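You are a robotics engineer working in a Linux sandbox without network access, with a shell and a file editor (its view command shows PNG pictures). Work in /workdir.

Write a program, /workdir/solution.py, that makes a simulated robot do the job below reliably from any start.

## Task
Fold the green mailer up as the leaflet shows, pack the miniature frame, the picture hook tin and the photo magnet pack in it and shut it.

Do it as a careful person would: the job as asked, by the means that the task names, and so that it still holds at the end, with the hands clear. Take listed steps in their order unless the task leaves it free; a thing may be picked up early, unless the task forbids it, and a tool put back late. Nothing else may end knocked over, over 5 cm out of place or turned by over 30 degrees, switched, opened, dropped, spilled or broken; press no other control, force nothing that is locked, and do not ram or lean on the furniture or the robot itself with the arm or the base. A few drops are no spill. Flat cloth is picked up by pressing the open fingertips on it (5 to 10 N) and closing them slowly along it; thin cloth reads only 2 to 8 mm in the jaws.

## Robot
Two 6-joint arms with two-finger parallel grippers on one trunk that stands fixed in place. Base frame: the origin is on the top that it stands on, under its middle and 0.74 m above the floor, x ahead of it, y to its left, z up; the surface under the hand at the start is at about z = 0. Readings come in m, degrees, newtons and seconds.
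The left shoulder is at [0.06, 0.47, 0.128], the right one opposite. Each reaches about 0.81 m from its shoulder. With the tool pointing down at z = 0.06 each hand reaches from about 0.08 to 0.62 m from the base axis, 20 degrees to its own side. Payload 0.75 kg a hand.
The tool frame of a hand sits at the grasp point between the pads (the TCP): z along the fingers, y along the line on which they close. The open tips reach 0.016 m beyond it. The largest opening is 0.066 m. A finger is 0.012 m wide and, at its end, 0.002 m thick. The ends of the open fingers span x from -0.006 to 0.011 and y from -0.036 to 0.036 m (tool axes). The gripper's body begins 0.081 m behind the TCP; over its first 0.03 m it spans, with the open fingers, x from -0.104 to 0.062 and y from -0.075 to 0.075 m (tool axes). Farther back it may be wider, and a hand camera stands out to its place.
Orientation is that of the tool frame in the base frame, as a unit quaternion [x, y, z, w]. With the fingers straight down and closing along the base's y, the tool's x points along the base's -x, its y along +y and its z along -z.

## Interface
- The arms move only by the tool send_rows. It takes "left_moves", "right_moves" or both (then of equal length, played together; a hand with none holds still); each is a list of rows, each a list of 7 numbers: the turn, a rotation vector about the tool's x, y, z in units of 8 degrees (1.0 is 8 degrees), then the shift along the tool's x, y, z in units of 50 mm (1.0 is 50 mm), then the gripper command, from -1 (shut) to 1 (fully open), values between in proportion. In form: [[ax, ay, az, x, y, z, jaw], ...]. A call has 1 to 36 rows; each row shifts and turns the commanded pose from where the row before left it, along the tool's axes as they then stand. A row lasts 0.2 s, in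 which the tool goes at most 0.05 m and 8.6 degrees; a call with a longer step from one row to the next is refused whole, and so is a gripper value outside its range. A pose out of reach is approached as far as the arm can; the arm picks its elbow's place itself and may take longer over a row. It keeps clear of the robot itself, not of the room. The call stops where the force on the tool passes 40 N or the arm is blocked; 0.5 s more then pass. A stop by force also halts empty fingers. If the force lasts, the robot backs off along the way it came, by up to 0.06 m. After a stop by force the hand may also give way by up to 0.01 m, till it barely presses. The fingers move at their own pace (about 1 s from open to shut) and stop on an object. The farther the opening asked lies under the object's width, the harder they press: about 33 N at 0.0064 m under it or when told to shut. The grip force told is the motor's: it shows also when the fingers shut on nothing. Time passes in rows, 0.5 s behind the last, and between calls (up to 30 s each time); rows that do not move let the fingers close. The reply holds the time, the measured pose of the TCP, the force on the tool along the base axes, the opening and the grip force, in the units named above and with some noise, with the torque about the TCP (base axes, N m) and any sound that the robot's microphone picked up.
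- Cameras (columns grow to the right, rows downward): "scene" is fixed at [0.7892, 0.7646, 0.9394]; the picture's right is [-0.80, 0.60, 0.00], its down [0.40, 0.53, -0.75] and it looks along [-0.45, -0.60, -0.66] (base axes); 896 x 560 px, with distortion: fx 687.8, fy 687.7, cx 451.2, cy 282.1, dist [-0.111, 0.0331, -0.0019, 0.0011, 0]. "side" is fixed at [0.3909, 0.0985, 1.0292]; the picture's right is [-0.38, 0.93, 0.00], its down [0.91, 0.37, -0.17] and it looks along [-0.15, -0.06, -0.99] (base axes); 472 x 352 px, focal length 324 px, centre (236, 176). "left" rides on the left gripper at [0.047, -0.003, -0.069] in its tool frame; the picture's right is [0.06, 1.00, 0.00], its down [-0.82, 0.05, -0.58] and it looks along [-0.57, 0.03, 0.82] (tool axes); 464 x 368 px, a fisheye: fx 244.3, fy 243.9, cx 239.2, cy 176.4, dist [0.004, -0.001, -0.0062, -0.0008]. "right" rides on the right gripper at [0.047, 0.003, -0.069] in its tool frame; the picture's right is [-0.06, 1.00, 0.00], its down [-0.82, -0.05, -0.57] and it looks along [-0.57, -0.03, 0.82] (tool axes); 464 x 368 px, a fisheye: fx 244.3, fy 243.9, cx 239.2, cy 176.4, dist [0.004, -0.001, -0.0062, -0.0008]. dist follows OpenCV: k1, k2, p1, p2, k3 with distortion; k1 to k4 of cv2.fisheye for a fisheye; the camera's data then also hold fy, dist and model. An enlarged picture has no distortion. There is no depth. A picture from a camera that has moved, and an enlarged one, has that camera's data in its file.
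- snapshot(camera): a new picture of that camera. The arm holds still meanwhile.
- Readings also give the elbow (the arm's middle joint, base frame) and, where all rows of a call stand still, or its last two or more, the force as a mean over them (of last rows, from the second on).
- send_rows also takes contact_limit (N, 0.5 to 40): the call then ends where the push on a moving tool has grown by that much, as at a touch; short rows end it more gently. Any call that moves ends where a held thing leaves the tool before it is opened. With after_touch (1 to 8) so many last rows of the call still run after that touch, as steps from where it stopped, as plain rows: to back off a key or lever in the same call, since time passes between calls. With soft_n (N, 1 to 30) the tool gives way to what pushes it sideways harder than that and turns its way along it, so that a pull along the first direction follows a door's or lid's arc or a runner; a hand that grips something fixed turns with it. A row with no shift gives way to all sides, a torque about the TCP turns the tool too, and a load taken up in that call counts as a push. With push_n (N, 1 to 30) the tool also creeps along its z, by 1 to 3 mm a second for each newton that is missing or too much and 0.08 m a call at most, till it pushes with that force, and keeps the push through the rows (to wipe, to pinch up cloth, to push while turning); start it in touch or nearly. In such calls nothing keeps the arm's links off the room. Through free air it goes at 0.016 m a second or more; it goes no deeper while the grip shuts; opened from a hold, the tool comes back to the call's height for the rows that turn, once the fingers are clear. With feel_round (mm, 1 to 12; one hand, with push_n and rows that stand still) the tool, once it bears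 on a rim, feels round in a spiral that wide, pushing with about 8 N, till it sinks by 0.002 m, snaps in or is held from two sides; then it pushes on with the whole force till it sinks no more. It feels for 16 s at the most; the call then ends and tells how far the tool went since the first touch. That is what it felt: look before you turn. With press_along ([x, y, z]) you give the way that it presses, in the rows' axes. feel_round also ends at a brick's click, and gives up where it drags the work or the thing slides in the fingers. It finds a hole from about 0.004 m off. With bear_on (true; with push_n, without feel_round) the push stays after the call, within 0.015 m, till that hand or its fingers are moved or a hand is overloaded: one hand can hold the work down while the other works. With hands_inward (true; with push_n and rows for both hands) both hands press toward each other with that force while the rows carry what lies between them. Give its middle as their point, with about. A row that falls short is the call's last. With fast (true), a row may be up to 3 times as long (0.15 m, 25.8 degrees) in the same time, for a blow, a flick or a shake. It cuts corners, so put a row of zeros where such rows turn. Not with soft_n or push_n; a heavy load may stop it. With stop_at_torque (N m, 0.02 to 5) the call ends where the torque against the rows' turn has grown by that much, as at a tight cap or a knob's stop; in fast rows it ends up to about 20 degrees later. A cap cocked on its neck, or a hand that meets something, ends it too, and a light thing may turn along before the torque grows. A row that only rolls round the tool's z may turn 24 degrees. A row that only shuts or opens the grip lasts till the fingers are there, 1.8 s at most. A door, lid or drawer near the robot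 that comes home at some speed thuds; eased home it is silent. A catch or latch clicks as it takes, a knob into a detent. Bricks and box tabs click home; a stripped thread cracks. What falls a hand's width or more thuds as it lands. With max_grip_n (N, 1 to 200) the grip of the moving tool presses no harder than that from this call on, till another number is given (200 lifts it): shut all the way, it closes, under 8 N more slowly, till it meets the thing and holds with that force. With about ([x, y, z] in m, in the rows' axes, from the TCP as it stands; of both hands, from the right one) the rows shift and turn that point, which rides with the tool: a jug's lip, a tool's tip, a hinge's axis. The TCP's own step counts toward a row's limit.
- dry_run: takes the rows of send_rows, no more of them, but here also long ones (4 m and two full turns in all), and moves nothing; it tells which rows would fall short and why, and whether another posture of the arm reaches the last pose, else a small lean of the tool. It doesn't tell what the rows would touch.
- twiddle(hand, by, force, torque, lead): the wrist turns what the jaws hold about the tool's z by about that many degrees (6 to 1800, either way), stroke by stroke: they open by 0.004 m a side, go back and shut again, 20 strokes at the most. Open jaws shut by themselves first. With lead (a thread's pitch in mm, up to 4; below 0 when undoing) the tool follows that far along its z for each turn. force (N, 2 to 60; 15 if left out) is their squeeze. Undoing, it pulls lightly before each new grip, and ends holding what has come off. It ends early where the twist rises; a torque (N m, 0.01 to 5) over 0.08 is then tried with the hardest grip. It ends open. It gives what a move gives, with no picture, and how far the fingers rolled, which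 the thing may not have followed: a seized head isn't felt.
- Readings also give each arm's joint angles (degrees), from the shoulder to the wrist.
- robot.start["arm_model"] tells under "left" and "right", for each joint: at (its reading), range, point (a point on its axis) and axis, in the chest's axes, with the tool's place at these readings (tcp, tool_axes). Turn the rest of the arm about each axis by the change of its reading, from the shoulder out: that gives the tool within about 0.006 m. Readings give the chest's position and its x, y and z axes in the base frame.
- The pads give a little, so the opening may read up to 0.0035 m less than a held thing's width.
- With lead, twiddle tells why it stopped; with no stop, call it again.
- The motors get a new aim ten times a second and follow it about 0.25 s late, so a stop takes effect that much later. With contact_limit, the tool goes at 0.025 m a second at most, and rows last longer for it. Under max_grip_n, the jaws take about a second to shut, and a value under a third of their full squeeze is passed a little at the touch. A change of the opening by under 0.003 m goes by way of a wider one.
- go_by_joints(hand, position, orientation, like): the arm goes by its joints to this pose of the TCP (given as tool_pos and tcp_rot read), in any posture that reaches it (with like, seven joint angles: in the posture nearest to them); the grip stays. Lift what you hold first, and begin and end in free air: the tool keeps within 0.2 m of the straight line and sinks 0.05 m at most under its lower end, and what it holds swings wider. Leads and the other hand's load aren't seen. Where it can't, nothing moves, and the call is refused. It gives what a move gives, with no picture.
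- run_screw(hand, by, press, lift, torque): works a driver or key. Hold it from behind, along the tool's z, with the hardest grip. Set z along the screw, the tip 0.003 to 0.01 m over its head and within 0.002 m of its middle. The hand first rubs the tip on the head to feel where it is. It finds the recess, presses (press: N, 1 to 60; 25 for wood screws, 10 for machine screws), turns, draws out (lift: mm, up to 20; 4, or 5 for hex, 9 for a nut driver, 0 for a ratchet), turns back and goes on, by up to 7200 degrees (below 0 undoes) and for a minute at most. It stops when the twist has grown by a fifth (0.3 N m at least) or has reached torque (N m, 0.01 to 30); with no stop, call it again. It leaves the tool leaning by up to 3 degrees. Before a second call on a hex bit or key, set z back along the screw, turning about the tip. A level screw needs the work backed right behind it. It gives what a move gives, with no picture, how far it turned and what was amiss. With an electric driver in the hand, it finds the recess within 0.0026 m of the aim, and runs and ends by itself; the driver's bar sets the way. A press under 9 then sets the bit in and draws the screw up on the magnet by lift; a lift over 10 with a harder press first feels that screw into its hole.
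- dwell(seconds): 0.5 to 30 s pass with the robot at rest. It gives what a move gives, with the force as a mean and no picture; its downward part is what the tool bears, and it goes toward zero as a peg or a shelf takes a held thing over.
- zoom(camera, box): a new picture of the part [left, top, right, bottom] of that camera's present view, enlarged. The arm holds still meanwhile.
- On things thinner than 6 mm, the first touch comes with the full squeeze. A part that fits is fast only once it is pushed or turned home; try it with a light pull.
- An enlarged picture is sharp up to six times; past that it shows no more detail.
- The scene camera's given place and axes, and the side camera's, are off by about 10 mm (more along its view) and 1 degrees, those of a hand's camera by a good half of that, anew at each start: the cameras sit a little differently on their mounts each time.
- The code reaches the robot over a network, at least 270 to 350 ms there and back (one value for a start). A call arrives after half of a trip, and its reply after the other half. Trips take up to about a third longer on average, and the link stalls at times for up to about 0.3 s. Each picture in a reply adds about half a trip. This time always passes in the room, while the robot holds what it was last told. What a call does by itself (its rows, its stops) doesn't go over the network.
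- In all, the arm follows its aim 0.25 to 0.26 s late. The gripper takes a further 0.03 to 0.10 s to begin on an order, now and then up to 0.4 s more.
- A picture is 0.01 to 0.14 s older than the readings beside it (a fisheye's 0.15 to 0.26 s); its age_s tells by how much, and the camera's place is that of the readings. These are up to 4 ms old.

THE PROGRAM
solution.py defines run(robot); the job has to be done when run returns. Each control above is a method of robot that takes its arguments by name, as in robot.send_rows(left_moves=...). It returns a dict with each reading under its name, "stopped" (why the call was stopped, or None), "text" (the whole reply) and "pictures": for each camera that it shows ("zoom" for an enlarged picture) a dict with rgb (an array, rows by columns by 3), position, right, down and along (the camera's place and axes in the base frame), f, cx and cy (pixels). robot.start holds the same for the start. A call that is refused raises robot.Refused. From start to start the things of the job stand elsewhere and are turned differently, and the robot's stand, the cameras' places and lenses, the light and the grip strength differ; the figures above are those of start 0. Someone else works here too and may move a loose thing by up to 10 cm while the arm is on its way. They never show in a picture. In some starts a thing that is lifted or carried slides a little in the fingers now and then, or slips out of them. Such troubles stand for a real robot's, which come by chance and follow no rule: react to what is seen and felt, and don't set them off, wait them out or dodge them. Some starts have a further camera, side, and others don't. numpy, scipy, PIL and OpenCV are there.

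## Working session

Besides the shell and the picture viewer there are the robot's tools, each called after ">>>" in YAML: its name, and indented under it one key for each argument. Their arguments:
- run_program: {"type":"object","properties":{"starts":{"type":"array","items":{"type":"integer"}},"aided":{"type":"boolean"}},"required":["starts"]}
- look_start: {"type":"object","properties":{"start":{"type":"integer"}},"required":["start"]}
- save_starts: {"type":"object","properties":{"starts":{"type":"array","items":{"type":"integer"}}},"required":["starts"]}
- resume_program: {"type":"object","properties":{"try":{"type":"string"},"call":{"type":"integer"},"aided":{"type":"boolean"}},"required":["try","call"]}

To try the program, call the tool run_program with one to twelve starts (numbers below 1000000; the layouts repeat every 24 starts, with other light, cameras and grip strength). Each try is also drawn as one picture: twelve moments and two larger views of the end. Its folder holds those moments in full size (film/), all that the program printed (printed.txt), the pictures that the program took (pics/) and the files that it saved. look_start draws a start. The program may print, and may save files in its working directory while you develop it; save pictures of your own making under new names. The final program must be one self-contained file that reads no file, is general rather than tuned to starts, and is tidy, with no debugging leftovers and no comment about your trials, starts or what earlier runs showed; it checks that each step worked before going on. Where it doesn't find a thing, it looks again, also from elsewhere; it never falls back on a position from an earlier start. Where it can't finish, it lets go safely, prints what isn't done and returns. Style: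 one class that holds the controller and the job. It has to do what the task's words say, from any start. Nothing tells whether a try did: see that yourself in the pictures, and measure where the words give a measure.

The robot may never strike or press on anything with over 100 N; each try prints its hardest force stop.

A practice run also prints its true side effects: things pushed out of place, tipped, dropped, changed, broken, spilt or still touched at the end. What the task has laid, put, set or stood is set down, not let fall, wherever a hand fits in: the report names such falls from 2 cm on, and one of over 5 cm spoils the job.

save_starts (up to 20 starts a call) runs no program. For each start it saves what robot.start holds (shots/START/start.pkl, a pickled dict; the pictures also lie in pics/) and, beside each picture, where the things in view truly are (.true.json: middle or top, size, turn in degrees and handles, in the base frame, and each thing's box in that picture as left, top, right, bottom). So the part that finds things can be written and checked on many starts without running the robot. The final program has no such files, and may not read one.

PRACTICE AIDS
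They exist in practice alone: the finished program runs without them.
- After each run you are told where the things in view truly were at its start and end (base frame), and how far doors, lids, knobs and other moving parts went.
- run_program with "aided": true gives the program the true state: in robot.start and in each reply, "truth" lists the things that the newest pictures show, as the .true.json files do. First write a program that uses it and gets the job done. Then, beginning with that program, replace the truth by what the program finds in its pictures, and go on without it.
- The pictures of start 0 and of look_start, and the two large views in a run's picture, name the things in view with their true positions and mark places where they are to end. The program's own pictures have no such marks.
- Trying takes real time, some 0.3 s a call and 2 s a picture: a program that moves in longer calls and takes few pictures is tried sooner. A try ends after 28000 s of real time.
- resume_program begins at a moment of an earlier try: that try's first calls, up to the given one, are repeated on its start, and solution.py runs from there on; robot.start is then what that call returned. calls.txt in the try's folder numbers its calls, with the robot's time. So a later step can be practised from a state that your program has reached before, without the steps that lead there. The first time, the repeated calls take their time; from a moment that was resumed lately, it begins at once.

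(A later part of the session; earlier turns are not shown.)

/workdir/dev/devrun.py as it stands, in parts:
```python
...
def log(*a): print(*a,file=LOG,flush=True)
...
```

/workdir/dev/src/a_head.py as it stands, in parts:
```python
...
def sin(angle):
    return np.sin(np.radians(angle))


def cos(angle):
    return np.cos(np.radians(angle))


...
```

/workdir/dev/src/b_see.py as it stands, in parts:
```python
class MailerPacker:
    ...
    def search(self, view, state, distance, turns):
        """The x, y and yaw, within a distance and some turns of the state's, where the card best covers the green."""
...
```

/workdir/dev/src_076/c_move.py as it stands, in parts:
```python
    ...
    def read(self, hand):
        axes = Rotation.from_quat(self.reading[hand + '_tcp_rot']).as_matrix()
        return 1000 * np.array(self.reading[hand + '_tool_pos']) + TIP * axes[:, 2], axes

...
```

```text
truly, at the start (base frame, m): green mailer middle [0.216, -0.095, 0.002], turned 67.0 degrees; miniature frame middle [0.035, 0.229, 0.013], turned -89.0 degrees; green mailer inside top [0.213, -0.094, 0.003], turned 67.0 degrees; picture hook tin middle [0.12, 0.23, 0.013], turned -89.0 degrees; photo magnet pack middle [0.205, 0.232, 0.013], turned -89.0 degrees; green mailer right outer wall middle [0.267, 0.023, 0.002], turned to -0.0 degrees (shut 90.0, open 0.0); green mailer right wall top middle [0.282, 0.059, 0.002], turned to 0.0 degrees (shut 90.0, open 0.0); green mailer right front ear middle [0.345, -0.025, 0.002], turned to -0.0 degrees (shut 90.0, open 0.0); green mailer right inner wall middle [0.297, 0.094, 0.002], turned to 0.0 degrees (shut 90.0, open 0.0); green mailer right back ear middle [0.178, 0.046, 0.002], turned to 0.0 degrees (shut 90.0, open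 0.0); green mailer front wall middle [0.301, -0.131, 0.002], turned to 0.0 degrees (shut 90.0, open 0.0); green mailer back wall middle [0.132, -0.059, 0.002], turned to -0.0 degrees (shut 90.0, open 0.0); green mailer right lid wing middle [0.091, 0.076, 0.002], turned to 0.0 degrees (shut 90.0, open 0.0); green mailer lid middle [0.048, -0.024, 0.002], turned to -0.0 degrees (shut 90.0, open 0.0); green mailer left front ear middle [0.255, -0.237, 0.002], turned to -0.0 degrees (shut 90.0, open 0.0); green mailer left outer wall middle [0.166, -0.214, 0.002], turned to -0.0 degrees (shut 90.0, open 0.0)
truly, at the end (base frame, m): green mailer middle [0.284, 0.006, 0.002], turned 89.0 degrees; miniature frame middle [0.282, 0.006, 0.011], turned 1.0 degrees; picture hook tin middle [0.281, 0.004, 0.027], turned -12.0 degrees; photo magnet pack middle [0.283, 0.005, 0.043], turned -179.0 degrees; gift tray middle [0.12, 0.23, 0.006], turned -89.0 degrees; green mailer right wall top middle [0.286, 0.096, 0.073], turned to 82.9 degrees (shut 90.0, open 0.0); green mailer right outer wall middle [0.286, 0.1, 0.037], turned to 89.7 degrees (shut 90.0, open 0.0); green mailer left wall top middle [0.282, -0.084, 0.073], turned to 82.8 degrees (shut 90.0, open 0.0); green mailer right back ear middle [0.255, 0.097, 0.035], turned to 89.5 degrees (shut 90.0, open 0.0); green mailer right inner wall middle [0.286, 0.092, 0.038], turned to 96.5 degrees (shut 90.0, open 0.0); green mailer right front ear middle [0.317, 0.096, 0.036], turned to 89.5 degrees (shut 90.0, open 0.0); green mailer right lid wing middle [0.284, 0.088, 0.044], turned to 91.4 degrees (shut 90.0, open 0.0); green mailer left outer wall middle [0.282, -0.087, 0.037], turned to 89.7 degrees (shut 90.0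, open 0.0); green mailer left back ear middle [0.252, -0.083, 0.035], turned to 89.5 degrees (shut 90.0, open 0.0); green mailer left inner wall middle [0.283, -0.08, 0.038], turned to 96.6 degrees (shut 90.0, open 0.0); green mailer left front ear middle [0.314, -0.085, 0.036], turned to 89.5 degrees (shut 90.0, open 0.0)
truly, parts that move: green mailer right outer wall turns from 90 (shut) to 0 (open) degrees: -0 at the start, -0 to 90.4 on the way, 89.7 at the end; green mailer right wall top turns from 90 (shut) to 0 (open) degrees: 0 at the start, 0 to 97.7 on the way, 82.9 at the end; green mailer right front ear turns from 90 (shut) to 0 (open) degrees: -0 at the start, -27.8 to 172 on the way, 89.5 at the end; green mailer right inner wall turns from 90 (shut) to 0 (open) degrees: 0 at the start, 0 to 109.8 on the way, 96.5 at the end; green mailer right back ear turns from 90 (shut) to 0 (open) degrees: 0 at the start, -59.3 to 172 on the way, 89.5 at the end; green mailer front wall turns from 90 (shut) to 0 (open) degrees: 0 at the start, 0 to 148.8 on the way, 89.2 at the end; green mailer back wall turns from 90 (shut) to 0 (open) degrees: -0 at the start, -0 to 157.7 on the way, 91.1 at the end; green mailer right lid wing turns from 90 (shut) to 0 (open) degrees: 0 at the start, -19.6 to 172 on the way, 91.4 at the end

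start 41: the program ran to its end; ended at 898 s after 519 calls; force stops 0; side effects: none; picture: runs/079_start41/film.png
truly, at the start (base frame, m): green mailer middle [0.191, -0.023, 0.002], turned 116.0 degrees; miniature frame middle [0.024, 0.257, 0.013], turned -76.0 degrees; green mailer inside top [0.187, -0.025, 0.003], turned 116.0 degrees; picture hook tin middle [0.107, 0.278, 0.013], turned -76.0 degrees; photo magnet pack middle [0.189, 0.298, 0.013], turned -76.0 degrees; green mailer left inner wall middle [0.282, -0.208, 0.002], turned to 0.0 degrees (shut 90.0, open 0.0); gift tray middle [0.107, 0.278, 0.006], turned -76.0 degrees; green mailer left wall top middle [0.265, -0.174, 0.002], turned to 0.0 degrees (shut 90.0, open 0.0); green mailer right front ear middle [0.221, 0.12, 0.002], turned to -0.0 degrees (shut 90.0, open 0.0); green mailer left outer wall middle [0.248, -0.139, 0.002], turned to -0.0 degrees (shut 90.0, open 0.0); green mailer right inner wall middle [0.1, 0.162, 0.002], turned to 0.0 degrees (shut 90.0, open 0.0); green mailer left back ear middle [0.161, -0.167, 0.002], turned to 0.0 degrees (shut 90.0, open 0.0); green mailer left front ear middle [0.323, -0.087, 0.002], turned to -0.0 degrees (shut 90.0, open 0.0); green mailer right wall top middle [0.117, 0.127, 0.002], turned to 0.0 degrees (shut 90.0, open 0.0)
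truly, at the end (base frame, m): green mailer middle [0.278, 0.022, 0.002], turned 91.0 degrees; miniature frame middle [0.273, 0.022, 0.011], turned 1.0 degrees; green mailer inside top [0.274, 0.022, 0.003], turned 91.0 degrees; picture hook tin middle [0.269, 0.022, 0.027], turned 2.0 degrees; photo magnet pack middle [0.268, 0.021, 0.043], turned -179.0 degrees; gift tray middle [0.107, 0.278, 0.006], turned -76.0 degrees; green mailer right wall top middle [0.276, 0.112, 0.073], turned to 83.0 degrees (shut 90.0, open 0.0); green mailer right outer wall middle [0.276, 0.115, 0.037], turned to 89.6 degrees (shut 90.0, open 0.0); green mailer right front ear middle [0.311, 0.113, 0.038], turned to 89.7 degrees (shut 90.0, open 0.0); green mailer right back ear middle [0.245, 0.111, 0.035], turned to 89.5 degrees (shut 90.0, open 0.0); green mailer right inner wall middle [0.276, 0.108, 0.038], turned to 96.3 degrees (shut 90.0, open 0.0); green mailer right lid wing middle [0.274, 0.103, 0.044], turned to 91.0 degrees (shut 90.0, open 0.0); green mailer left wall top middle [0.28, -0.068, 0.073], turned to 84.4 degrees (shut 90.0, open 0.0); green mailer left outer wall middle [0.281, -0.072, 0.037], turned to 89.6 degrees (shut 90.0, open 0.0); green mailer left back ear middle [0.25, -0.069, 0.035], turned to 89.5 degrees (shut 90.0, open 0.0); green mailer left front ear middle [0.316, -0.067, 0.038], turned to 89.9 degrees (shut 90.0, open 0.0)
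truly, parts that move: green mailer left inner wall turns from 90 (shut) to 0 (open) degrees: 0 at the start, 0 to 109.1 on the way, 95 at the end; green mailer left wall top turns from 90 (shut) to 0 (open) degrees: 0 at the start, -0.4 to 98.1 on the way, 84.4 at the end; green mailer right front ear turns from 90 (shut) to 0 (open) degrees: -0 at the start, -24.3 to 172 on the way, 89.7 at the end; green mailer left outer wall turns from 90 (shut) to 0 (open) degrees: -0 at the start, -0.3 to 90.4 on the way, 89.6 at the end; green mailer right inner wall turns from 90 (shut) to 0 (open) degrees: 0 at the start, -0.1 to 108.1 on the way, 96.3 at the end; green mailer left back ear turns from 90 (shut) to 0 (open) degrees: 0 at the start, -64.8 to 172 on the way, 89.5 at the end; green mailer left front ear turns from 90 (shut) to 0 (open) degrees: -0 at the start, -24.3 to 172 on the way, 89.9 at the end; green mailer right wall top turns from 90 (shut) to 0 (open) degrees: 0 at the start, 0 to 97.6 on the way, 83 at the end

start 42: the program ran to its end; ended at 987 s after 549 calls; force stops 0; side effects: none; picture: runs/079_start42/film.png
truly, at the start (base frame, m): green mailer middle [0.307, -0.112, 0.002], turned 107.0 degrees; miniature frame middle [0.186, 0.256, 0.013], turned -95.0 degrees; green mailer inside top [0.304, -0.113, 0.003], turned 107.0 degrees; picture hook tin middle [0.27, 0.248, 0.013], turned -95.0 degrees; photo magnet pack middle [0.355, 0.241, 0.013], turned -95.0 degrees; green mailer front wall middle [0.395, -0.085, 0.002], turned to 0.0 degrees (shut 90.0, open 0.0); green mailer right front ear middle [0.359, 0.025, 0.002], turned to -0.0 degrees (shut 90.0, open 0.0); green mailer right outer wall middle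 [0.269, 0.011, 0.002], turned to -0.0 degrees (shut 90.0, open 0.0); gift tray middle [0.27, 0.248, 0.006], turned -95.0 degrees; green mailer right wall top middle [0.257, 0.048, 0.002], turned to 0.0 degrees (shut 90.0, open 0.0); green mailer back wall middle [0.219, -0.14, 0.002], turned to -0.0 degrees (shut 90.0, open 0.0); green mailer left front ear middle [0.428, -0.195, 0.002], turned to -0.0 degrees (shut 90.0, open 0.0); green mailer right back ear middle [0.186, -0.029, 0.002], turned to 0.0 degrees (shut 90.0, open 0.0); green mailer left outer wall middle [0.346, -0.235, 0.002], turned to -0.0 degrees (shut 90.0, open 0.0); green mailer right inner wall middle [0.246, 0.085, 0.002], turned to 0.0 degrees (shut 90.0, open 0.0); green mailer left back ear middle [0.255, -0.249, 0.002], turned to 0.0 degrees (shut 90.0, open 0.0)
truly, at the end (base frame, m): green mailer middle [0.276, 0.02, 0.002], turned 91.0 degrees; miniature frame middle [0.271, 0.018, 0.011], turned 2.0 degrees; green mailer inside top [0.272, 0.02, 0.003], turned 91.0 degrees; picture hook tin middle [0.269, 0.019, 0.027], turned -48.0 degrees; photo magnet pack middle [0.273, 0.019, 0.043], turned 2.0 degrees; gift tray middle [0.27, 0.248, 0.006], turned -95.0 degrees; green mailer right wall top middle [0.275, 0.11, 0.073], turned to 84.0 degrees (shut 90.0, open 0.0); green mailer right outer wall middle [0.275, 0.113, 0.037], turned to 89.6 degrees (shut 90.0, open 0.0); green mailer right back ear middle [0.245, 0.109, 0.035], turned to 89.5 degrees (shut 90.0, open 0.0); green mailer right front ear middle [0.309, 0.11, 0.037], turned to 89.5 degrees (shut 90.0, open 0.0); green mailer right inner wall middle [0.276, 0.106, 0.038], turned to 95.4 degrees (shut 90.0, open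 0.0); green mailer right lid wing middle [0.274, 0.101, 0.044], turned to 91.1 degrees (shut 90.0, open 0.0); green mailer left wall top middle [0.277, -0.071, 0.073], turned to 84.0 degrees (shut 90.0, open 0.0); green mailer left outer wall middle [0.277, -0.074, 0.037], turned to 89.6 degrees (shut 90.0, open 0.0); green mailer left back ear middle [0.247, -0.071, 0.035], turned to 89.5 degrees (shut 90.0, open 0.0); green mailer left front ear middle [0.31, -0.07, 0.037], turned to 89.5 degrees (shut 90.0, open 0.0)
truly, parts that move: green mailer front wall turns from 90 (shut) to 0 (open) degrees: 0 at the start, 0 to 148 on the way, 87 at the end; green mailer right front ear turns from 90 (shut) to 0 (open) degrees: -0 at the start, -26.4 to 172 on the way, 89.5 at the end; green mailer right outer wall turns from 90 (shut) to 0 (open) degrees: -0 at the start, -0 to 90.4 on the way, 89.6 at the end; green mailer right wall top turns from 90 (shut) to 0 (open) degrees: 0 at the start, 0 to 98.1 on the way, 84 at the end; green mailer back wall turns from 90 (shut) to 0 (open) degrees: -0 at the start, -0 to 158.4 on the way, 91.1 at the end; green mailer left front ear turns from 90 (shut) to 0 (open) degrees: -0 at the start, -26.4 to 172 on the way, 89.5 at the end; green mailer right back ear turns from 90 (shut) to 0 (open) degrees: 0 at the start, -60.7 to 172 on the way, 89.5 at the end; green mailer left outer wall turns from 90 (shut) to 0 (open) degrees: -0 at the start, -0.6 to 90.4 on the way, 89.6 at the end

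start 43: the program ran to its end; ended at 963 s after 552 calls; force stops 0; side effects: none; picture: runs/079_start43/film.png
truly, at the start (base frame, m): green mailer middle [0.237, -0.027, 0.002], turned 123.0 degrees; miniature frame middle [0.231, 0.404, 0.013], turned -155.0 degrees; green mailer inside top [0.234, -0.029, 0.003], turned 123.0 degrees; picture hook tin middle [0.267, 0.327, 0.013], turned -155.0 degrees; photo magnet pack middle [0.303, 0.25, 0.013], turned -155.0 degrees; gift tray middle [0.267, 0.327, 0.006], turned -155.0 degrees; green mailer left inner wall middle [0.348, -0.2, 0.002], turned to 0.0 degrees (shut 90.0, open 0.0); green mailer left wall top middle [0.328, -0.168, 0.002], turned to 0.0 degrees (shut 90.0, open 0.0); green mailer left back ear middle [0.223, -0.173, 0.002], turned to 0.0 degrees (shut 90.0, open 0.0); green mailer left outer wall middle [0.307, -0.135, 0.002], turned to -0.0 degrees (shut 90.0, open 0.0); green mailer left lid wing middle [0.142, -0.216, 0.002], turned to 0.0 degrees (shut 90.0, open 0.0); green mailer right front ear middle [0.251, 0.119, 0.002], turned to -0.0 degrees (shut 90.0, open 0.0); green mailer left front ear middle [0.375, -0.075, 0.002], turned to -0.0 degrees (shut 90.0, open 0.0); green mailer right inner wall middle [0.126, 0.147, 0.002], turned to 0.0 degrees (shut 90.0, open 0.0)
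truly, at the end (base frame, m): green mailer middle [0.28, 0.015, 0.002], turned 90.0 degrees; miniature frame middle [0.27, 0.015, 0.011], turned 180.0 degrees; green mailer inside top [0.276, 0.015, 0.003], turned 90.0 degrees; picture hook tin middle [0.271, 0.014, 0.027], turned -121.0 degrees; photo magnet pack middle [0.272, 0.014, 0.043], turned 180.0 degrees; gift tray middle [0.267, 0.327, 0.006], turned -155.0 degrees; green mailer right wall top middle [0.28, 0.105, 0.073], turned to 84.2 degrees (shut 90.0, open 0.0); green mailer right outer wall middle [0.28, 0.108, 0.037], turned to 89.6 degrees (shut 90.0, open 0.0); green mailer right back ear middle [0.249, 0.105, 0.035], turned to 89.5 degrees (shut 90.0, open 0.0); green mailer right inner wall middle [0.28, 0.101, 0.038], turned to 95.2 degrees (shut 90.0, open 0.0); green mailer right front ear middle [0.312, 0.105, 0.036], turned to 89.5 degrees (shut 90.0, open 0.0); green mailer right lid wing middle [0.278, 0.096, 0.044], turned to 90.7 degrees (shut 90.0, open 0.0); green mailer left wall top middle [0.28, -0.076, 0.073], turned to 81.7 degrees (shut 90.0, open 0.0); green mailer left outer wall middle [0.28, -0.079, 0.037], turned to 89.7 degrees (shut 90.0, open 0.0); green mailer left back ear middle [0.249, -0.075, 0.035], turned to 89.5 degrees (shut 90.0, open 0.0); green mailer left inner wall middle [0.28, -0.072, 0.039], turned to 97.6 degrees (shut 90.0, open 0.0)
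truly, parts that move: green mailer left inner wall turns from 90 (shut) to 0 (open) degrees: 0 at the start, 0 to 109.4 on the way, 97.6 at the end; green mailer left wall top turns from 90 (shut) to 0 (open) degrees: 0 at the start, -0.4 to 98.1 on the way, 81.7 at the end; green mailer left back ear turns from 90 (shut) to 0 (open) degrees: 0 at the start, -63.7 to 172 on the way, 89.5 at the end; green mailer left outer wall turns from 90 (shut) to 0 (open) degrees: -0 at the start, -1.7 to 90.4 on the way, 89.7 at the end; green mailer left lid wing turns from 90 (shut) to 0 (open) degrees: 0 at the start, -0.8 to 172 on the way, 91.2 at the end; green mailer right front ear turns from 90 (shut) to 0 (open) degrees: -0 at the start, -22.3 to 172 on the way, 89.5 at the end; green mailer left front ear turns from 90 (shut) to 0 (open) degrees: -0 at the start, -22.3 to 172 on the way, 89.5 at the end; green mailer right inner wall turns from 90 (shut) to 0 (open) degrees: 0 at the start, 0 to 108.9 on the way, 95.2 at the end
```

```bash
cd /workdir; for d in runs/079*; do echo "-- $d"; grep "TROUBLE\|FAILED\|REFUSED\|GAP" $d/log.txt | cut -c1-190; grep -c DONE $d/log.txt; done
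```

```text
-- runs/079_start26
GAP 0.5 [np.float64(75.5), np.float64(75.0)] lid 91.3 tuck 88.3
1
-- runs/079_start27
GAP 0.0 [np.float64(74.5), np.float64(74.5)] lid 91.3 tuck 88.3
1
-- runs/079_start29
GAP 0.0 [np.float64(75.5), np.float64(75.5)] lid 91.3 tuck 88.3
1
-- runs/079_start31
GAP 0.0 [np.float64(75.0), np.float64(75.0)] lid 91.3 tuck 88.2
1
-- runs/079_start33
TROUBLE RuntimeError('the photo magnet pack is not in the fingers') ['<lambda>:1855', 'pack:1587', 'stow:1606', 'check_hold:1604']
GAP 0.0 [np.float64(75.0), np.float64(75.0)] lid 91.3 tuck 88.2
1
-- runs/079_start38
TROUBLE RuntimeError('the box did not follow the hand') ['fold_wings:1695', 'fold_in:1813', '<lambda>:1695', 'fold_wing:1664', 'carry:1486']
GAP 0.5 [np.float64(75.0), np.float64(74.5)] lid 91.3 tuck 88.3
1
-- runs/079_start41
  REFUSED swing_wrist:923 a move was refused (it found no way there; nothing moved)
GAP 0.0 [np.float64(73.5), np.float64(73.5)] lid 91.3 tuck 88.2
1
-- runs/079_start42
GAP 0.5 [np.float64(75.0), np.float64(75.5)] lid 91.3 tuck 88.3
1
-- runs/079_start43
GAP 1.0 [np.float64(75.0), np.float64(74.0)] lid 91.3 tuck 88.3
1
-- runs/079_start45
GAP 45.0 [np.float64(132.0), np.float64(87.0)] lid 54.6 tuck 47.5
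TROUBLE RuntimeError('the lid did not stay shut') ['shut:1805']
GAP 45.0 [np.float64(132.5), np.float64(87.5)] lid 54.1 tuck 50.6
TROUBLE RuntimeError('the lid did not stay shut') ['shut:1805']
GAP 45.5 [np.float64(132.5), np.float64(87.0)] lid 54.2 tuck 50.2
TROUBLE RuntimeError('the lid did not stay shut') ['shut:1805']
TROUBLE RuntimeError('the left arm cannot reach a pose') ['shut:1793', 'fly:896', 'move:841', 'check_reach:797']
FAILED RuntimeError(RuntimeError('the left arm cannot reach a pose')) ['attempt:1844']
0
-- runs/079_start46
GAP 0.0 [np.float64(74.5), np.float64(74.5)] lid 91.3 tuck 88.2
1
-- runs/079_start47
GAP 0.0 [np.float64(76.0), np.float64(76.0)] lid 91.3 tuck 88.3
1
```

```bash
cd /workdir; sed -n '/^== 11/,$p' runs/079_start45/log.txt | grep -v "clear_hands\|park" | cut -c1-165 | head -125
```

```text
== 11 bending the flap of the lid
L483 free_box:1496 slr 337/15/330 err [0.8 0.3 0.5] slack [0.8, 0.1]  
 m484 crease_tuck:1635 L[26,231,168] e[-4,1,-2] F[7,-5,2] w40.0 
 m485 clamp:1368 R[89,-52,111] e[-1,-2,-4] F[-8,-12,-2] w24.1 
L488 clamp:1369 slr 348/19/353 err [0.7 0.2 0.4] slack [1.1, 2.0]  
 m489 clamp:1370 R[91,-49,82] e[1,1,-2] F[2,3,3] w24.1 
 m490 clamp:1371 R[56,-51,87] e[0,-1,3] F[7,14,1] w24.1 
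 m491 clamp:1372 R[57,-51,37] e[1,-1,-1] F[1,2,4] w24.1 
 m492 clamp:1373 R[57,-51,35] e[0,-1,-3] F[-2,-4,5] w2.0 
 m493 clamp:1374 R[57,-51,35] e[0,-1,-3] F[-2,-4,10] w2.0 
L495 crease_tuck:1637 sl 276/11/200 err [0.4 1.  0.1] slack [0.7] lid:0(-0) 
 m496 crease_tuck:1645 L[1,203,201] e[1,3,1] F[6,-3,2] w40.0 
 m498 crease_tuck:1647 L[-59,102,196] e[-2,2,-5] F[-4,4,1] w40.0 
 m499 crease_tuck:1648 L[-58,65,198] e[-1,0,-3] F[-3,4,0] w40.0 
 m500 crease_tuck:1649 L[-58,64,198] e[-1,-1,-3] F[-4,6,1] w1.8 lid=2
 m501 crease_tuck:1650 L[-36,63,177] e[3,-2,4] F[6,-3,4] w3.1 w+=-17 lid=13 tuck=108 F=90 box[263,14,5] tilt4
 m502 crease_tuck:1651 L[-40,64,191] e[0,-1,0] F[2,4,0] w2.0 w+=-7 lid=10 tuck=49 box[266,15,3] tilt1
 m503 crease_tuck:1652 L[-42,63,192] e[-3,-2,1] F[-1,0,-1] w40.0 lid=1 tuck=51 box[270,16,1]
 m504 crease_tuck:1653 L[-42,169,195] e[-3,-1,4] F[6,-4,-3] w40.0 
L507 crease_tuck:1655 sl 263/16/198 err [0.9 0.9 0.1] slack [1.3] lid:3(1) tuck:49(51?) 
MARK 12 507 t 838 cpu 46 real 03:13
== 12 folding in the wings
L509 carry:1476 sl 260/15/194 err [0.9 0.8 0.1] slack [1.3]  
 m510 fold_wing:1674 L[2,200,171] e[2,0,1] F[1,-1,4] w65.9 
 m512 fold_wing:1677 L[-56,169,125] e[-2,2,-5] F[-4,4,1] w49.9 
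 m513 fold_wing:1678 L[-56,127,130] e[-2,0,0] F[-4,5,0] w49.9 
 m514 fold_wing:1679 L[-56,125,130] e[-2,-2,0] F[-4,4,1] w1.8 w+=-0 box[271,16,1]
 m515 fold_wing:1680 L[-31,108,135] e[-3,0,1] F[-8,9,0] w1.8 w+=55 box[272,16,0] tilt1
 m516 fold_wing:1681 L[-39,120,132] e[-1,-3,2] F[6,-4,-3] w39.8 w+=25 box[273,16,0]
 m517 fold_wing:1682 L[-26,168,134] e[-2,-4,4] F[5,-2,-3] w39.8 B=87
 m518 fold_wing:1683 L[-103,156,126] e[2,2,-4] F[5,-3,-2] w65.9 
 m519 fold_wing:1684 L[-54,53,129] e[3,1,-1] F[-3,7,1] w65.9 w+=132 lid=-1 box[274,16,-1]
 m520 fold_wing:1686 L[-57,52,130] e[-2,0,0] F[-6,6,2] w6.3 w+=172 lid=4 box[274,16,0]
 m521 fold_wing:1688 L[-46,189,132] e[-1,-3,2] F[6,-3,-2] w65.5 w+=92 B=86
L524 check_fold:1339 sl 248/10/193 err [ 0.1  0.5 -0.5] slack [1.0] lid:0(-0) lid=-0 box[275,16,0]
 m525 let_go:1469 R[63,-57,30] e[0,-3,-8] F[2,4,1] w25.7 
 m526 let_go:1470 R[63,-56,87] e[1,-2,-1] F[0,1,-6] w25.7 
 m527 let_go:1472 R[99,-214,152] e[2,6,2] F[8,7,1] w25.7 
 m528 clamp:1368 L[92,49,113] e[2,-1,-2] F[-8,10,-4] w24.1 
L531 clamp:1369 slr 229/20/247 err [ 0.1  0.3 -0.5] slack [1.6, 0.0]  
 m532 clamp:1370 L[92,50,84] e[1,0,0] F[1,-1,3] w24.1 
 m533 clamp:1371 L[57,50,84] e[0,0,0] F[7,-11,0] w24.1 
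 m534 clamp:1372 L[56,51,38] e[0,1,0] F[0,-1,3] w24.1 
 m535 clamp:1373 L[56,52,37] e[0,2,-1] F[2,-1,6] w1.8 
 m536 clamp:1374 L[56,52,37] e[0,2,-1] F[1,-1,13] w1.8 
L538 carry:1476 sr 167/9/103 err [ 0.3 -0.2 -0.6] slack [0.0]  
 m539 fold_wing:1674 R[1,-205,168] e[1,-5,-2] F[7,5,1] w65.9 
 m541 fold_wing:1677 R[-61,-168,126] e[-1,-1,-4] F[-3,-5,1] w49.9 
 m542 fold_wing:1678 R[-60,-128,129] e[-1,-1,-1] F[-3,-5,1] w49.9 
 m543 fold_wing:1679 R[-61,-126,129] e[-1,1,-1] F[-3,-7,1] w2.0 w-=1 box[274,16,0]
 m544 fold_wing:1680 R[-32,-109,134] e[-4,-1,-1] F[-7,-6,-2] w1.8 w-=54 box[275,16,0]
 m545 fold_wing:1681 R[-38,-122,134] e[-1,1,4] F[6,4,-3] w39.8 w-=25
 m546 fold_wing:1682 R[-24,-170,131] e[0,1,1] F[7,3,-4] w39.8 
 m547 fold_wing:1683 R[-105,-154,129] e[1,0,-1] F[6,5,-4] w65.9 
 m548 fold_wing:1684 R[-55,-54,131] e[2,-2,1] F[-2,-7,1] w65.9 w-=132 box[276,16,1]
 m549 fold_wing:1686 R[-58,-52,131] e[-3,0,1] F[-5,-5,2] w6.8 w-=172 lid=4
 m550 fold_wing:1688 R[-47,-193,132] e[-3,-1,2] F[6,5,-4] w66.1 w-=92
L553 check_fold:1339 sr 248/9/127 err [ 0.7 -0.9 -0.6] slack [0.7] lid:1(0) lid=0
 m554 let_go:1469 L[55,54,32] e[-1,3,-6] F[3,-4,0] w25.7 
 m555 let_go:1470 L[54,54,89] e[-1,4,1] F[1,0,-6] w25.7 
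 m556 let_go:1472 L[89,217,153] e[-1,-3,3] F[7,-6,0] w25.7 
MARK 13 557 t 937 cpu 47 real 03:17
== 13 shutting the lid
L560 free_box:1496 slr 293/12/151 err [ 0.7 -0.8 -0.5] slack [0.2, 0.1]  
 m562 shut:1776 L[-99,156,105] e[1,6,-5] F[-1,-4,-1] w0.0 
L565 shut:1777 slr 329/25/193 err [ 0.6 -0.6 -0.4] slack [1.6, 0.1]  
 m566 shut:1778 L[-70,-6,61] e[2,-1,3] F[-1,6,2] w0.0 
 m567 shut:1779 L[-62,-12,58] e[-4,-2,0] F[-3,6,2] w0.0 box[280,15,1]
L570 shut:1780 slr 265/18/183 err [ 1.   0.1 -0.1] slack [0.7, 0.1] lid:0(0) tuck:51(51?) 
 m571 lead_tuck_in:1739 R[-76,-40,246] e[-2,-4,-11] F[-3,-8,-4] w66.1 
 m572 lead_tuck_in:1740 R[-67,-21,221] e[0,1,1] F[0,1,4] w66.1 box[281,15,1]
 m573 lead_tuck_in:1747 R[2,-12,167] e[1,3,6] F[-1,1,5] w66.1 i-=96 i+=97 B=91 lid=18 tuck=82 box[281,16,1]
 m574 lead_tuck_in:1747 R[25,-15,126] e[8,2,10] F[-1,-2,4] w62.3 lid=45 tuck=89 box[282,16,1]
L577 lead_tuck_in:1751 slr 210/23/240 err [ 0.7  0.1 -0. ] slack [1.6, 0.8] lid:45(46) tuck:88(90) 
 m578 lead_tuck_in:1747 R[22,-17,114] e[11,-1,8] F[-2,-5,2] w58.7 lid=53 tuck=94 box[278,16,1]
 m579 lead_tuck_in:1747 R[21,-16,110] e[15,-1,9] F[-4,-6,1] w54.7 lid=57 tuck=101
 m580 lead_tuck_in:1747 R[27,-16,90] e[16,-2,10] F[-6,-7,1] w60.7 lid=68 tuck=95 box[274,16,0]
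  STOP shut:1789 stopped in row 4 (left hand): the held thing left the tool; the commanded pose is now the measured one
 m581 shut:1789 R[36,-18,96] e[0,0,0] F[-6,-9,0] w57.2 lid=69 tuck=82
 m582 shut:1789 R[35,-17,81] e[4,-2,-3] F[10,9,2] w54.4 lid=82 tuck=64 box[272,17,-1]
 m583 shut:1790 R[35,-12,81] e[-5,3,10] F[-3,-6,24] w66.1 lid=87 tuck=40 box[273,18,-1]
 m585 shut:1792 R[35,-13,86] e[-3,2,-4] F[2,3,-2] w66.1 lid=84 tuck=45 box[273,19,-1]
 m586 shut:1793 R[34,-164,169] e[-4,1,-6] F[5,6,1] w66.1 | L[-93,136,126] e[3,2,-2] F[2,-8,-2] w0.0 lid=55 box[274,19,-1]
 m589 shut:1796 R[4,-201,131] e[4,-1,1] F[5,4,0] w66.1 
L592 shut:1797 slr 403/24/181 err [ 0.  -1.   0.7] slack [0.4, 1.5] F:97(91) lid:53(55) tuck:47(48) 
 m593 shut:1798 R[-1,-189,26] e[-1,1,0] F[2,1,3] w66.1 
GAP 45.0 [np.float64(132.0), np.float64(87.0)] lid 54.6 tuck 47.5
 m597 shut:1801 R[-2,-210,127] e[-2,0,-3] F[1,0,-5] w66.1 
L601 shut:1804 slr 310/10/150 err [ 0.1 -0.4  0.5] slack [0.4, 0.1] lid:54(55?) tuck:47(48?) w-:86(92) 
TROUBLE RuntimeError('the lid did not stay shut') ['shut:1805']
L611 attempt:1838 slr 313/13/146 err [-0.  -0.3  0.6] slack [0.3, 0.0] w-:85(92) 
 m613 shut:1776 L[-99,160,99] e[1,10,-11] F[-2,-6,-1] w0.0 
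L616 shut:1777 slr 326/31/186 err [-0.1 -0.3  0.3] slack [1.3, 0.1] F:97(91) w-:85(92) 
 m617 shut:1778 L[-73,-3,56] e[-1,2,-2] F[-2,6,3] w0.0 
 m618 shut:1779 L[-61,-13,60] e[-3,-3,2] F[-2,7,3] w0.0 box[274,19,0]
L621 shut:1780 slr 263/46/179 err [ 0.9 -0.9 -0.7] slack [1.4, 0.1] lid:53(54) tuck:48(48?) w-:85(92) 
 m622 push_lid_back:1725 R[116,-17,151] e[-5,-2,-4] F[-8,-10,-4] w0.0 
 m623 push_lid_back:1726 R[47,-14,209] e[1,1,-3] F[-8,-11,-6] w0.0 lid=12 tuck=52 box[280,13,-5]
 m624 push_lid_back:1727 R[47,-16,270] e[1,-1,-4] F[-8,-12,-8] w0.0 
L627 push_lid_back:1728 slr 254/42/260 err [ 0.2 -0.3 -0.4] slack [0.7, 2.0] lid:11(12) tuck:51(52) 
 m628 lead_tuck_in:1739 R[-41,-34,244] e[-3,1,-2] F[3,12,5] w66.1 
 m629 lead_tuck_in:1740 R[-28,-22,209] e[4,0,1] F[0,1,4] w66.1 
 m630 lead_tuck_in:1747 R[0,-15,165] e[-1,0,3] F[0,1,5] w66.1 lid=31 tuck=62
 m631 lead_tuck_in:1747 R[22,-15,121] e[4,0,4] F[1,-1,4] w66.1 lid=55 tuck=78 box[277,14,-6]
L634 lead_tuck_in:1751 slr 223/42/202 err [ 1.  -0.1 -0.2] slack [0.8, 0.7] F:99(91) lid:54(55) tuck:77(78) w+:133(91) 
 m635 lead_tuck_in:1747 R[22,-16,115] e[10,-2,4] F[-3,-9,0] w58.3 lid=57 tuck=96 box[276,15,-6]
 m636 lead_tuck_in:1747 R[21,-15,113] e[15,-2,7] F[-1,-8,2] w54.9 lid=59 tuck=102 box[273,16,-6]
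 m637 lead_tuck_in:1747 R[30,-15,91] e[20,-2,9] F[1,-6,2] w57.4 lid=74 tuck=90 box[267,18,-7]
 m638 shut:1789 R[38,-16,91] e[7,-1,6] F[8,11,1] w54.7 tuck=81 box[268,18,-7]
 m639 shut:1790 R[42,-16,82] e[1,-1,10] F[1,0,17] w65.9 lid=87 tuck=45 box[271,18,-7]
 m641 shut:1792 R[40,-16,93] e[2,-1,4] F[0,1,-5] w65.9 lid=76 tuck=50 box[273,18,-7]
 m642 shut:1793 R[36,-166,174] e[-2,-1,0] F[5,7,0] w65.7 | L[-80,137,128] e[0,-3,0] F[0,-7,0] w0.0 lid=54
 m645 shut:1796 R[3,-200,130] e[3,0,0] F[4,7,1] w65.7 
L648 shut:1797 slr 426/11/163 err [ 0.9 -0.1  0.7] slack [0.4, 1.0] lid:52(54) tuck:50(51) 
 m649 shut:1798 R[1,-189,31] e[1,1,5] F[2,1,4] w65.7 
GAP 45.0 [np.float64(132.5), np.float64(87.5)] lid 54.1 tuck 50.6
 m653 shut:1801 R[0,-212,128] e[0,-2,-2] F[0,1,-6] w65.7 
L657 shut:1804 slr 340/13/152 err [0.9 0.2 0.5] slack [0.3, 0.1] lid:53(54?) tuck:50(51?) w+:137(91) w-:86(92) 
TROUBLE RuntimeError('the lid did not stay shut') ['shut:1805']
L667 attempt:1838 slr 331/13/154 err [0.8 0.3 0.6] slack [0.4, 0.1] w+:137(91) w-:86(92) 
 m669 shut:1776 L[-98,159,102] e[2,9,-8] F[-4,5,-1] w0.0 
L672 shut:1777 slr 332/48/213 err [0.7 0.4 0.3] slack [1.4, 0.2] F:98(91) w+:138(91) 
 m673 shut:1778 L[-71,-2,60] e[1,3,2] F[-2,7,1] w0.0 
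 m674 shut:1779 L[-60,-12,57] e[-2,-2,-1] F[-4,6,3] w0.0 box[275,18,-6]
L677 shut:1780 slr 270/42/186 err [ 0.1 -0.3 -0.2] slack [1.7, 0.2] lid:52(54) tuck:50(51?) w+:139(91) w-:85(92) 
```

```bash
cd /workdir && python3 - <<'E'
import glob,re,numpy as np
for d in sorted(glob.glob('runs/079*')):
    L=open(d+'/log.txt').read().split('== 13')[1].split('\n'); st={}; out=[]; n=0
    F=re.findall(r' F=(\d+)',open(d+'/log.txt').read().split('== 13')[0])[-1]
    for l in L:
        for k,v in re.findall(r' (lid|tuck)=(-?\d+)',l): st[k]=int(v)
        if l.startswith('L') and 'lead_tuck' in l: out.append(re.search(r'lid:\S+ tuck:\S+',l)[0])
        if l.startswith(' m') and 'lead_tuck_in:1747' in l:
            n+=1
            if n in(3,4,5):
                a,b=np.radians([st['lid'],st['lid']+st['tuck']]); out.append(f"({st['lid']},{st['tuck']}) end {-55.3+108.7*np.sin(a)+64*np.sin(b)+1.5:.0f},{72.3+108.7*np.cos(a)+64*np.cos(b):.0f} "+re.search(r'e\[\S+',l)[0])
        if n==5: break
    print(d[-2:],'F',F,' | '.join(out))
E
echo; sed -n '/^== 11/,/^== 13/p' runs/079_start38/log.txt | grep -v "clear_hands\|park" | cut -c1-150 | head -48; echo;  sed -n '/^== 10/,/^== 11/p' runs/079_start33/log.txt | grep -v "clear_hands\|park" | cut -c1-170 | head -50
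```

```text
26 F 89 lid:42(43) tuck:100(100) | (49,103) end 58,87 e[8,2,9] | (52,109) end 53,79 e[8,2,8] | (65,109) end 51,55 e[7,1,10]
27 F 90 lid:46(46) tuck:90(91) | (53,99) end 63,81 e[7,1,7] | (55,105) end 57,75 e[10,1,9] | (66,107) end 53,53 e[7,1,11]
29 F 90 lid:45(45) tuck:94(96) | (49,103) end 58,87 e[8,1,6] | (51,110) end 52,80 e[8,2,7] | (65,106) end 55,55 e[7,3,10]
31 F 88 lid:40(42) tuck:95(97) | (50,102) end 60,86 e[7,1,8] | (55,106) end 56,74 e[8,0,8] | (66,104) end 57,53 e[8,0,10]
33 F 89 lid:44(44) tuck:94(95) | (51,102) end 60,84 e[9,-1,8] | (53,108) end 54,77 e[13,-2,8] | (65,113) end 47,54 e[8,-1,9]
38 F 91 lid:49(48) tuck:79(81) | (54,94) end 68,82 e[11,-1,7] | (54,106) end 56,76 e[15,-3,8] | (64,120) end 39,56 e[7,1,8]
41 F 88 lid:42(43) tuck:97(98) | (48,104) end 57,89 e[7,0,6] | (51,110) end 52,80 e[9,0,7] | (63,110) end 51,58 e[8,0,8]
42 F 90 lid:46(47) tuck:89(91) | (53,99) end 63,81 e[10,-2,7] | (53,109) end 53,77 e[12,-3,7] | (66,109) end 51,53 e[11,-2,9]
43 F 91 lid:45(44) tuck:95(97) | (48,105) end 56,88 e[7,2,6] | (50,113) end 48,81 e[7,2,7] | (65,109) end 51,55 e[7,3,8]
45 F 90 lid:45(46) tuck:88(90) | (53,94) end 68,84 e[11,-1,8] | (57,101) end 61,72 e[15,-1,9] | (68,95) end 66,52 e[16,-2,10]
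46 F 89 lid:43(45) tuck:92(94) | (50,103) end 59,85 e[9,0,7] | (53,109) end 53,77 e[11,-1,7] | (64,111) end 49,56 e[9,-1,8]
47 F 88 lid:42(42) tuck:96(98) | (49,103) end 58,87 e[5,1,7] | (54,107) end 55,76 e[8,0,7] | (66,105) end 56,53 e[7,-1,8]

== 11 bending the flap of the lid
L420 free_box:1496 slr 194/18/60 err [4.1 2.4 1.1] slack [0.5, 0.1] B:96(90) lid:-13(-0) tuck:16(0) 
 m421 crease_tuck:1635 L[28,228,170] e[-2,-2,0] F[6,-5,2] w39.9 
 m422 clamp:1368 R[90,-59,107] e[-1,-9,-8] F[-6,-10,-2] w23.8 
L425 clamp:1369 slr 249/27/116 err [4.7 0.5 0.9] slack [1.2, 1.0] B:97(90) lid:-15(-0) 
 m426 clamp:1370 R[94,-50,100] e[4,0,16] F[0,1,4] w23.8 
 m427 clamp:1371 R[58,-49,71] e[1,1,-13] F[8,11,3] w23.6 box[262,18,-3]
 m428 clamp:1372 R[60,-54,37] e[3,-4,-1] F[3,1,5] w23.5 F=91 box[254,19,-5]
 m429 clamp:1373 R[55,-52,34] e[-1,-2,-4] F[0,0,4] w0.0 
 m430 clamp:1374 R[54,-54,25] e[-3,-4,-13] F[-1,-2,1] w0.0 
L432 crease_tuck:1637 sl 153/18/50 err [5.3 2.  0.6] slack [0.7] B:99(90) lid:-9(-0?) 
 m433 crease_tuck:1645 L[2,201,200] e[2,1,0] F[6,-4,3] w39.9 
 m435 crease_tuck:1647 L[-69,102,195] e[-3,2,-4] F[-4,4,2] w39.9 
 m436 crease_tuck:1648 L[-67,65,198] e[-1,0,-1] F[-4,5,0] w39.9 
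 m437 crease_tuck:1649 L[-67,64,197] e[-1,-1,-2] F[-5,5,1] w2.0 lid=-2 tuck=-24 box[256,19,-5]
 m438 crease_tuck:1650 L[-35,65,174] e[3,0,1] F[2,-2,4] w1.9 w+=-20 lid=24 tuck=93 box[175,26,-4] tilt16
 m439 crease_tuck:1651 L[-41,62,192] e[-2,-3,1] F[4,-4,-2] w1.9 w+=-7 lid=20 tuck=30 box[190,22,-5] tilt9
 m440 crease_tuck:1652 L[-41,62,193] e[-1,-3,1] F[5,-3,-3] w39.8 lid=10 tuck=43 box[199,25,-10]
 m441 crease_tuck:1653 L[-37,167,192] e[2,-3,1] F[6,-3,-2] w39.8 
L444 crease_tuck:1655 sl 328/14/61 err [5.6 2.6 0.5] slack [1.1] lid:5(10?) tuck:43(43?) 
MARK 12 444 t 778 cpu 47 real 03:08
== 12 folding in the wings
L446 carry:1476 sl 314/15/108 err [5.4 2.7 0.6] slack [1.5]  
 m447 carry:1480 R[221,-37,14] e[-1,-2,-7] F[-8,-12,0] w0.0 
L449 carry:1484 sl 315/14/53 err [5.4 2.5 0.6] slack [1.5]  
TROUBLE RuntimeError('the box did not follow the hand') ['fold_wings:1695', 'fold_in:1813', '<lambda>:1695', 'fold_wing:1664', 'carry:1486']
L459 attempt:1838 s 166/8/87 err [5.  1.4 0.4] slack []  
 m460 clamp:1368 R[94,-58,107] e[3,-8,-8] F[-3,-9,-2] w24.0 
L462 clamp:1369 sr 166/16/133 err [5.1 0.9 0.3] slack [1.3]  
 m463 clamp:1370 R[91,-50,84] e[1,0,0] F[0,0,3] w24.0 
 m464 clamp:1371 R[54,-47,83] e[-3,3,-1] F[3,12,0] w24.0 lid=7
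 m465 clamp:1372 R[57,-51,36] e[1,-1,-2] F[0,1,3] w24.0 
 m466 clamp:1373 R[58,-51,36] e[1,-1,-2] F[1,1,7] w1.9 box[201,24,-10]
 m467 clamp:1374 R[58,-51,36] e[1,-1,-2] F[0,1,13] w1.9 
L468 carry:1476 s 121/5/94 err [5.4 1.3 1.1] slack []  
 m469 carry:1480 R[135,-50,37] e[-2,1,1] F[-5,-9,3] w1.9 box[273,4,-1]
L471 carry:1484 sl 177/8/41 err [4.2 2.4 0.7] slack [0.4]  
 m472 fold_wing:1674 L[1,205,168] e[1,5,-2] F[-5,4,-3] w65.8 box[273,4,-1] tilt1
 m474 fold_wing:1677 L[-56,169,127] e[-2,2,-3] F[-5,4,2] w49.8 
 m475 fold_wing:1678 L[-54,126,128] e[0,-1,-2] F[-4,5,1] w49.8 
 m476 fold_wing:1679 L[-52,126,127] e[1,-1,-2] F[-4,6,3] w1.9 w+=0 box[273,4,-1]
 m477 fold_wing:1680 L[-30,107,133] e[-2,-1,-1] F[-8,7,0] w1.9 w+=56 box[274,4,-1] tilt1
 m478 fold_wing:1681 L[-39,121,130] e[-1,-2,0] F[7,-4,-4] w39.8 w+=26 box[275,3,-1]
 m479 fold_wing:1682 L[-25,170,131] e[-1,-1,1] F[6,-4,-4] w39.8 B=87
 m480 fold_wing:1683 L[-105,154,128] e[1,0,-2] F[6,-3,-3] w65.8 
 m481 fold_wing:1684 L[-54,55,130] e[4,3,0] F[-2,8,1] w66.0 w+=130 lid=1 box[277,3,-2]
 m482 fold_wing:1686 L[-56,54,129] e[-2,2,-1] F[-5,7,2] w6.5 w+=172 lid=4
 m483 fold_wing:1688 L[-45,192,132] e[0,0,2] F[5,-4,-4] w66.0 w+=92

== 10 packing the photo magnet pack
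L405 free_box:1496 slr 314/22/153 err [ 2.4  1.9 -0. ] slack [0.6, 0.2]  
T406 scene photo magnet pack None 0.42 False
 m407 go_round:1527 L[29,236,132] e[-1,1,2] F[7,-5,2] w65.5 
 m408 go_round:1528 L[-31,322,257] e[-3,-2,-3] F[0,-1,-4] w65.5 
T409 left photo magnet pack [336. 390. 136.] 0.79 ('err', array([0., 3.]), np.float64(2.0))
 m410 go_round:1528 L[55,381,113] e[0,3,3] F[0,-1,3] w65.5 
T411 left photo magnet pack [338. 392. 134.] 0.81 ('err', array([2., 5.]), np.float64(0.0))
 m413 pack:1576 L[57,381,108] e[0,0,-2] F[-6,3,-1] w65.5 
 m414 pack:1577 L[59,382,48] e[2,1,3] F[1,0,2] w65.5 
T415 left photo magnet pack [338. 391. 134.] 0.82 ('err', array([2., 4.]), np.float64(0.0))
 m416 pack:1581 L[58,380,31] e[1,1,-1] F[2,0,4] w65.5 
 m417 pack:1582 L[57,378,10] e[0,-1,0] F[1,0,4] w65.5 
 m418 pack:1584 L[57,378,8] e[-1,-1,-2] F[3,0,5] w49.0 
  STOP pack:1586 stopped in row 3 (left hand): the held thing left the tool; the commanded pose is now the measured one
 m419 pack:1586 L[56,376,105] e[0,0,0] F[-1,0,-1] w0.0 
TROUBLE RuntimeError('the photo magnet pack is not in the fingers') ['<lambda>:1855', 'pack:1587', 'stow:1606', 'check_hold:1604']
L430 attempt:1838 slr 343/23/122 err [ 2.5  1.9 -0.1] slack [0.2, 0.2]  
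L433 free_box:1496 slr 344/24/129 err [ 2.5  1.9 -0.1] slack [0.2, 0.2]  
T434 scene photo magnet pack [338. 392. 132.] 0.75 ('err', array([3., 7.]), np.float64(-1.0))
 m435 go_round:1528 L[56,385,109] e[-2,5,-1] F[-6,2,0] w65.5 
T436 left photo magnet pack [337. 388. 134.] 0.84 ('err', array([2., 3.]), np.float64(1.0))
 m438 pack:1576 L[57,376,110] e[0,-1,0] F[-7,3,-3] w65.5 
 m439 pack:1577 L[57,378,47] e[1,2,2] F[2,0,4] w65.5 
T440 left photo magnet pack [337. 389. 134.] 0.81 ('err', array([2., 4.]), np.float64(1.0))
 m441 pack:1581 L[57,378,32] e[1,1,0] F[2,-2,3] w65.5 
 m442 pack:1582 L[57,378,11] e[1,0,1] F[2,0,4] w65.5 
 m443 pack:1584 L[56,378,10] e[0,0,0] F[2,1,8] w49.0 
 m444 pack:1586 L[56,376,104] e[0,-1,-1] F[1,0,-6] w49.0 
 m445 go_round:1528 L[22,150,102] e[-3,0,-3] F[-7,7,-2] w49.0 
L448 stow:1608 slr 302/22/182 err [ 2.3  2.1 -0. ] slack [0.7, 0.2]  
 m449 stow:1611 L[-6,1,81] e[0,1,-4] F[10,-16,0] w49.0 
 m450 stow:1613 L[-7,1,49] e[0,1,1] F[2,-1,3] w49.0 
 m451 stow:1614 L[-7,1,41] e[0,1,2] F[2,-2,7] w49.0 
 m452 stow:1618 L[-7,1,40] e[0,1,1] F[2,-2,4] w66.0 
 m453 stow:1619 L[15,0,125] e[0,0,0] F[-7,13,-4] w66.0 
 m454 go_round:1528 L[15,0,125] e[0,0,0] F[-10,13,-4] w66.0 
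T455 left photo magnet pack [276.  13. 178.] 0.87 ('err', array([6.3, 4.1]), np.float64(-1.0))
 m456 lies_in_box:1627 L[30,149,131] e[0,-1,1] F[8,-8,1] w66.0 
MARK 11 456 t 741 cpu 51 real 03:08
== 11 bending the flap of the lid
```

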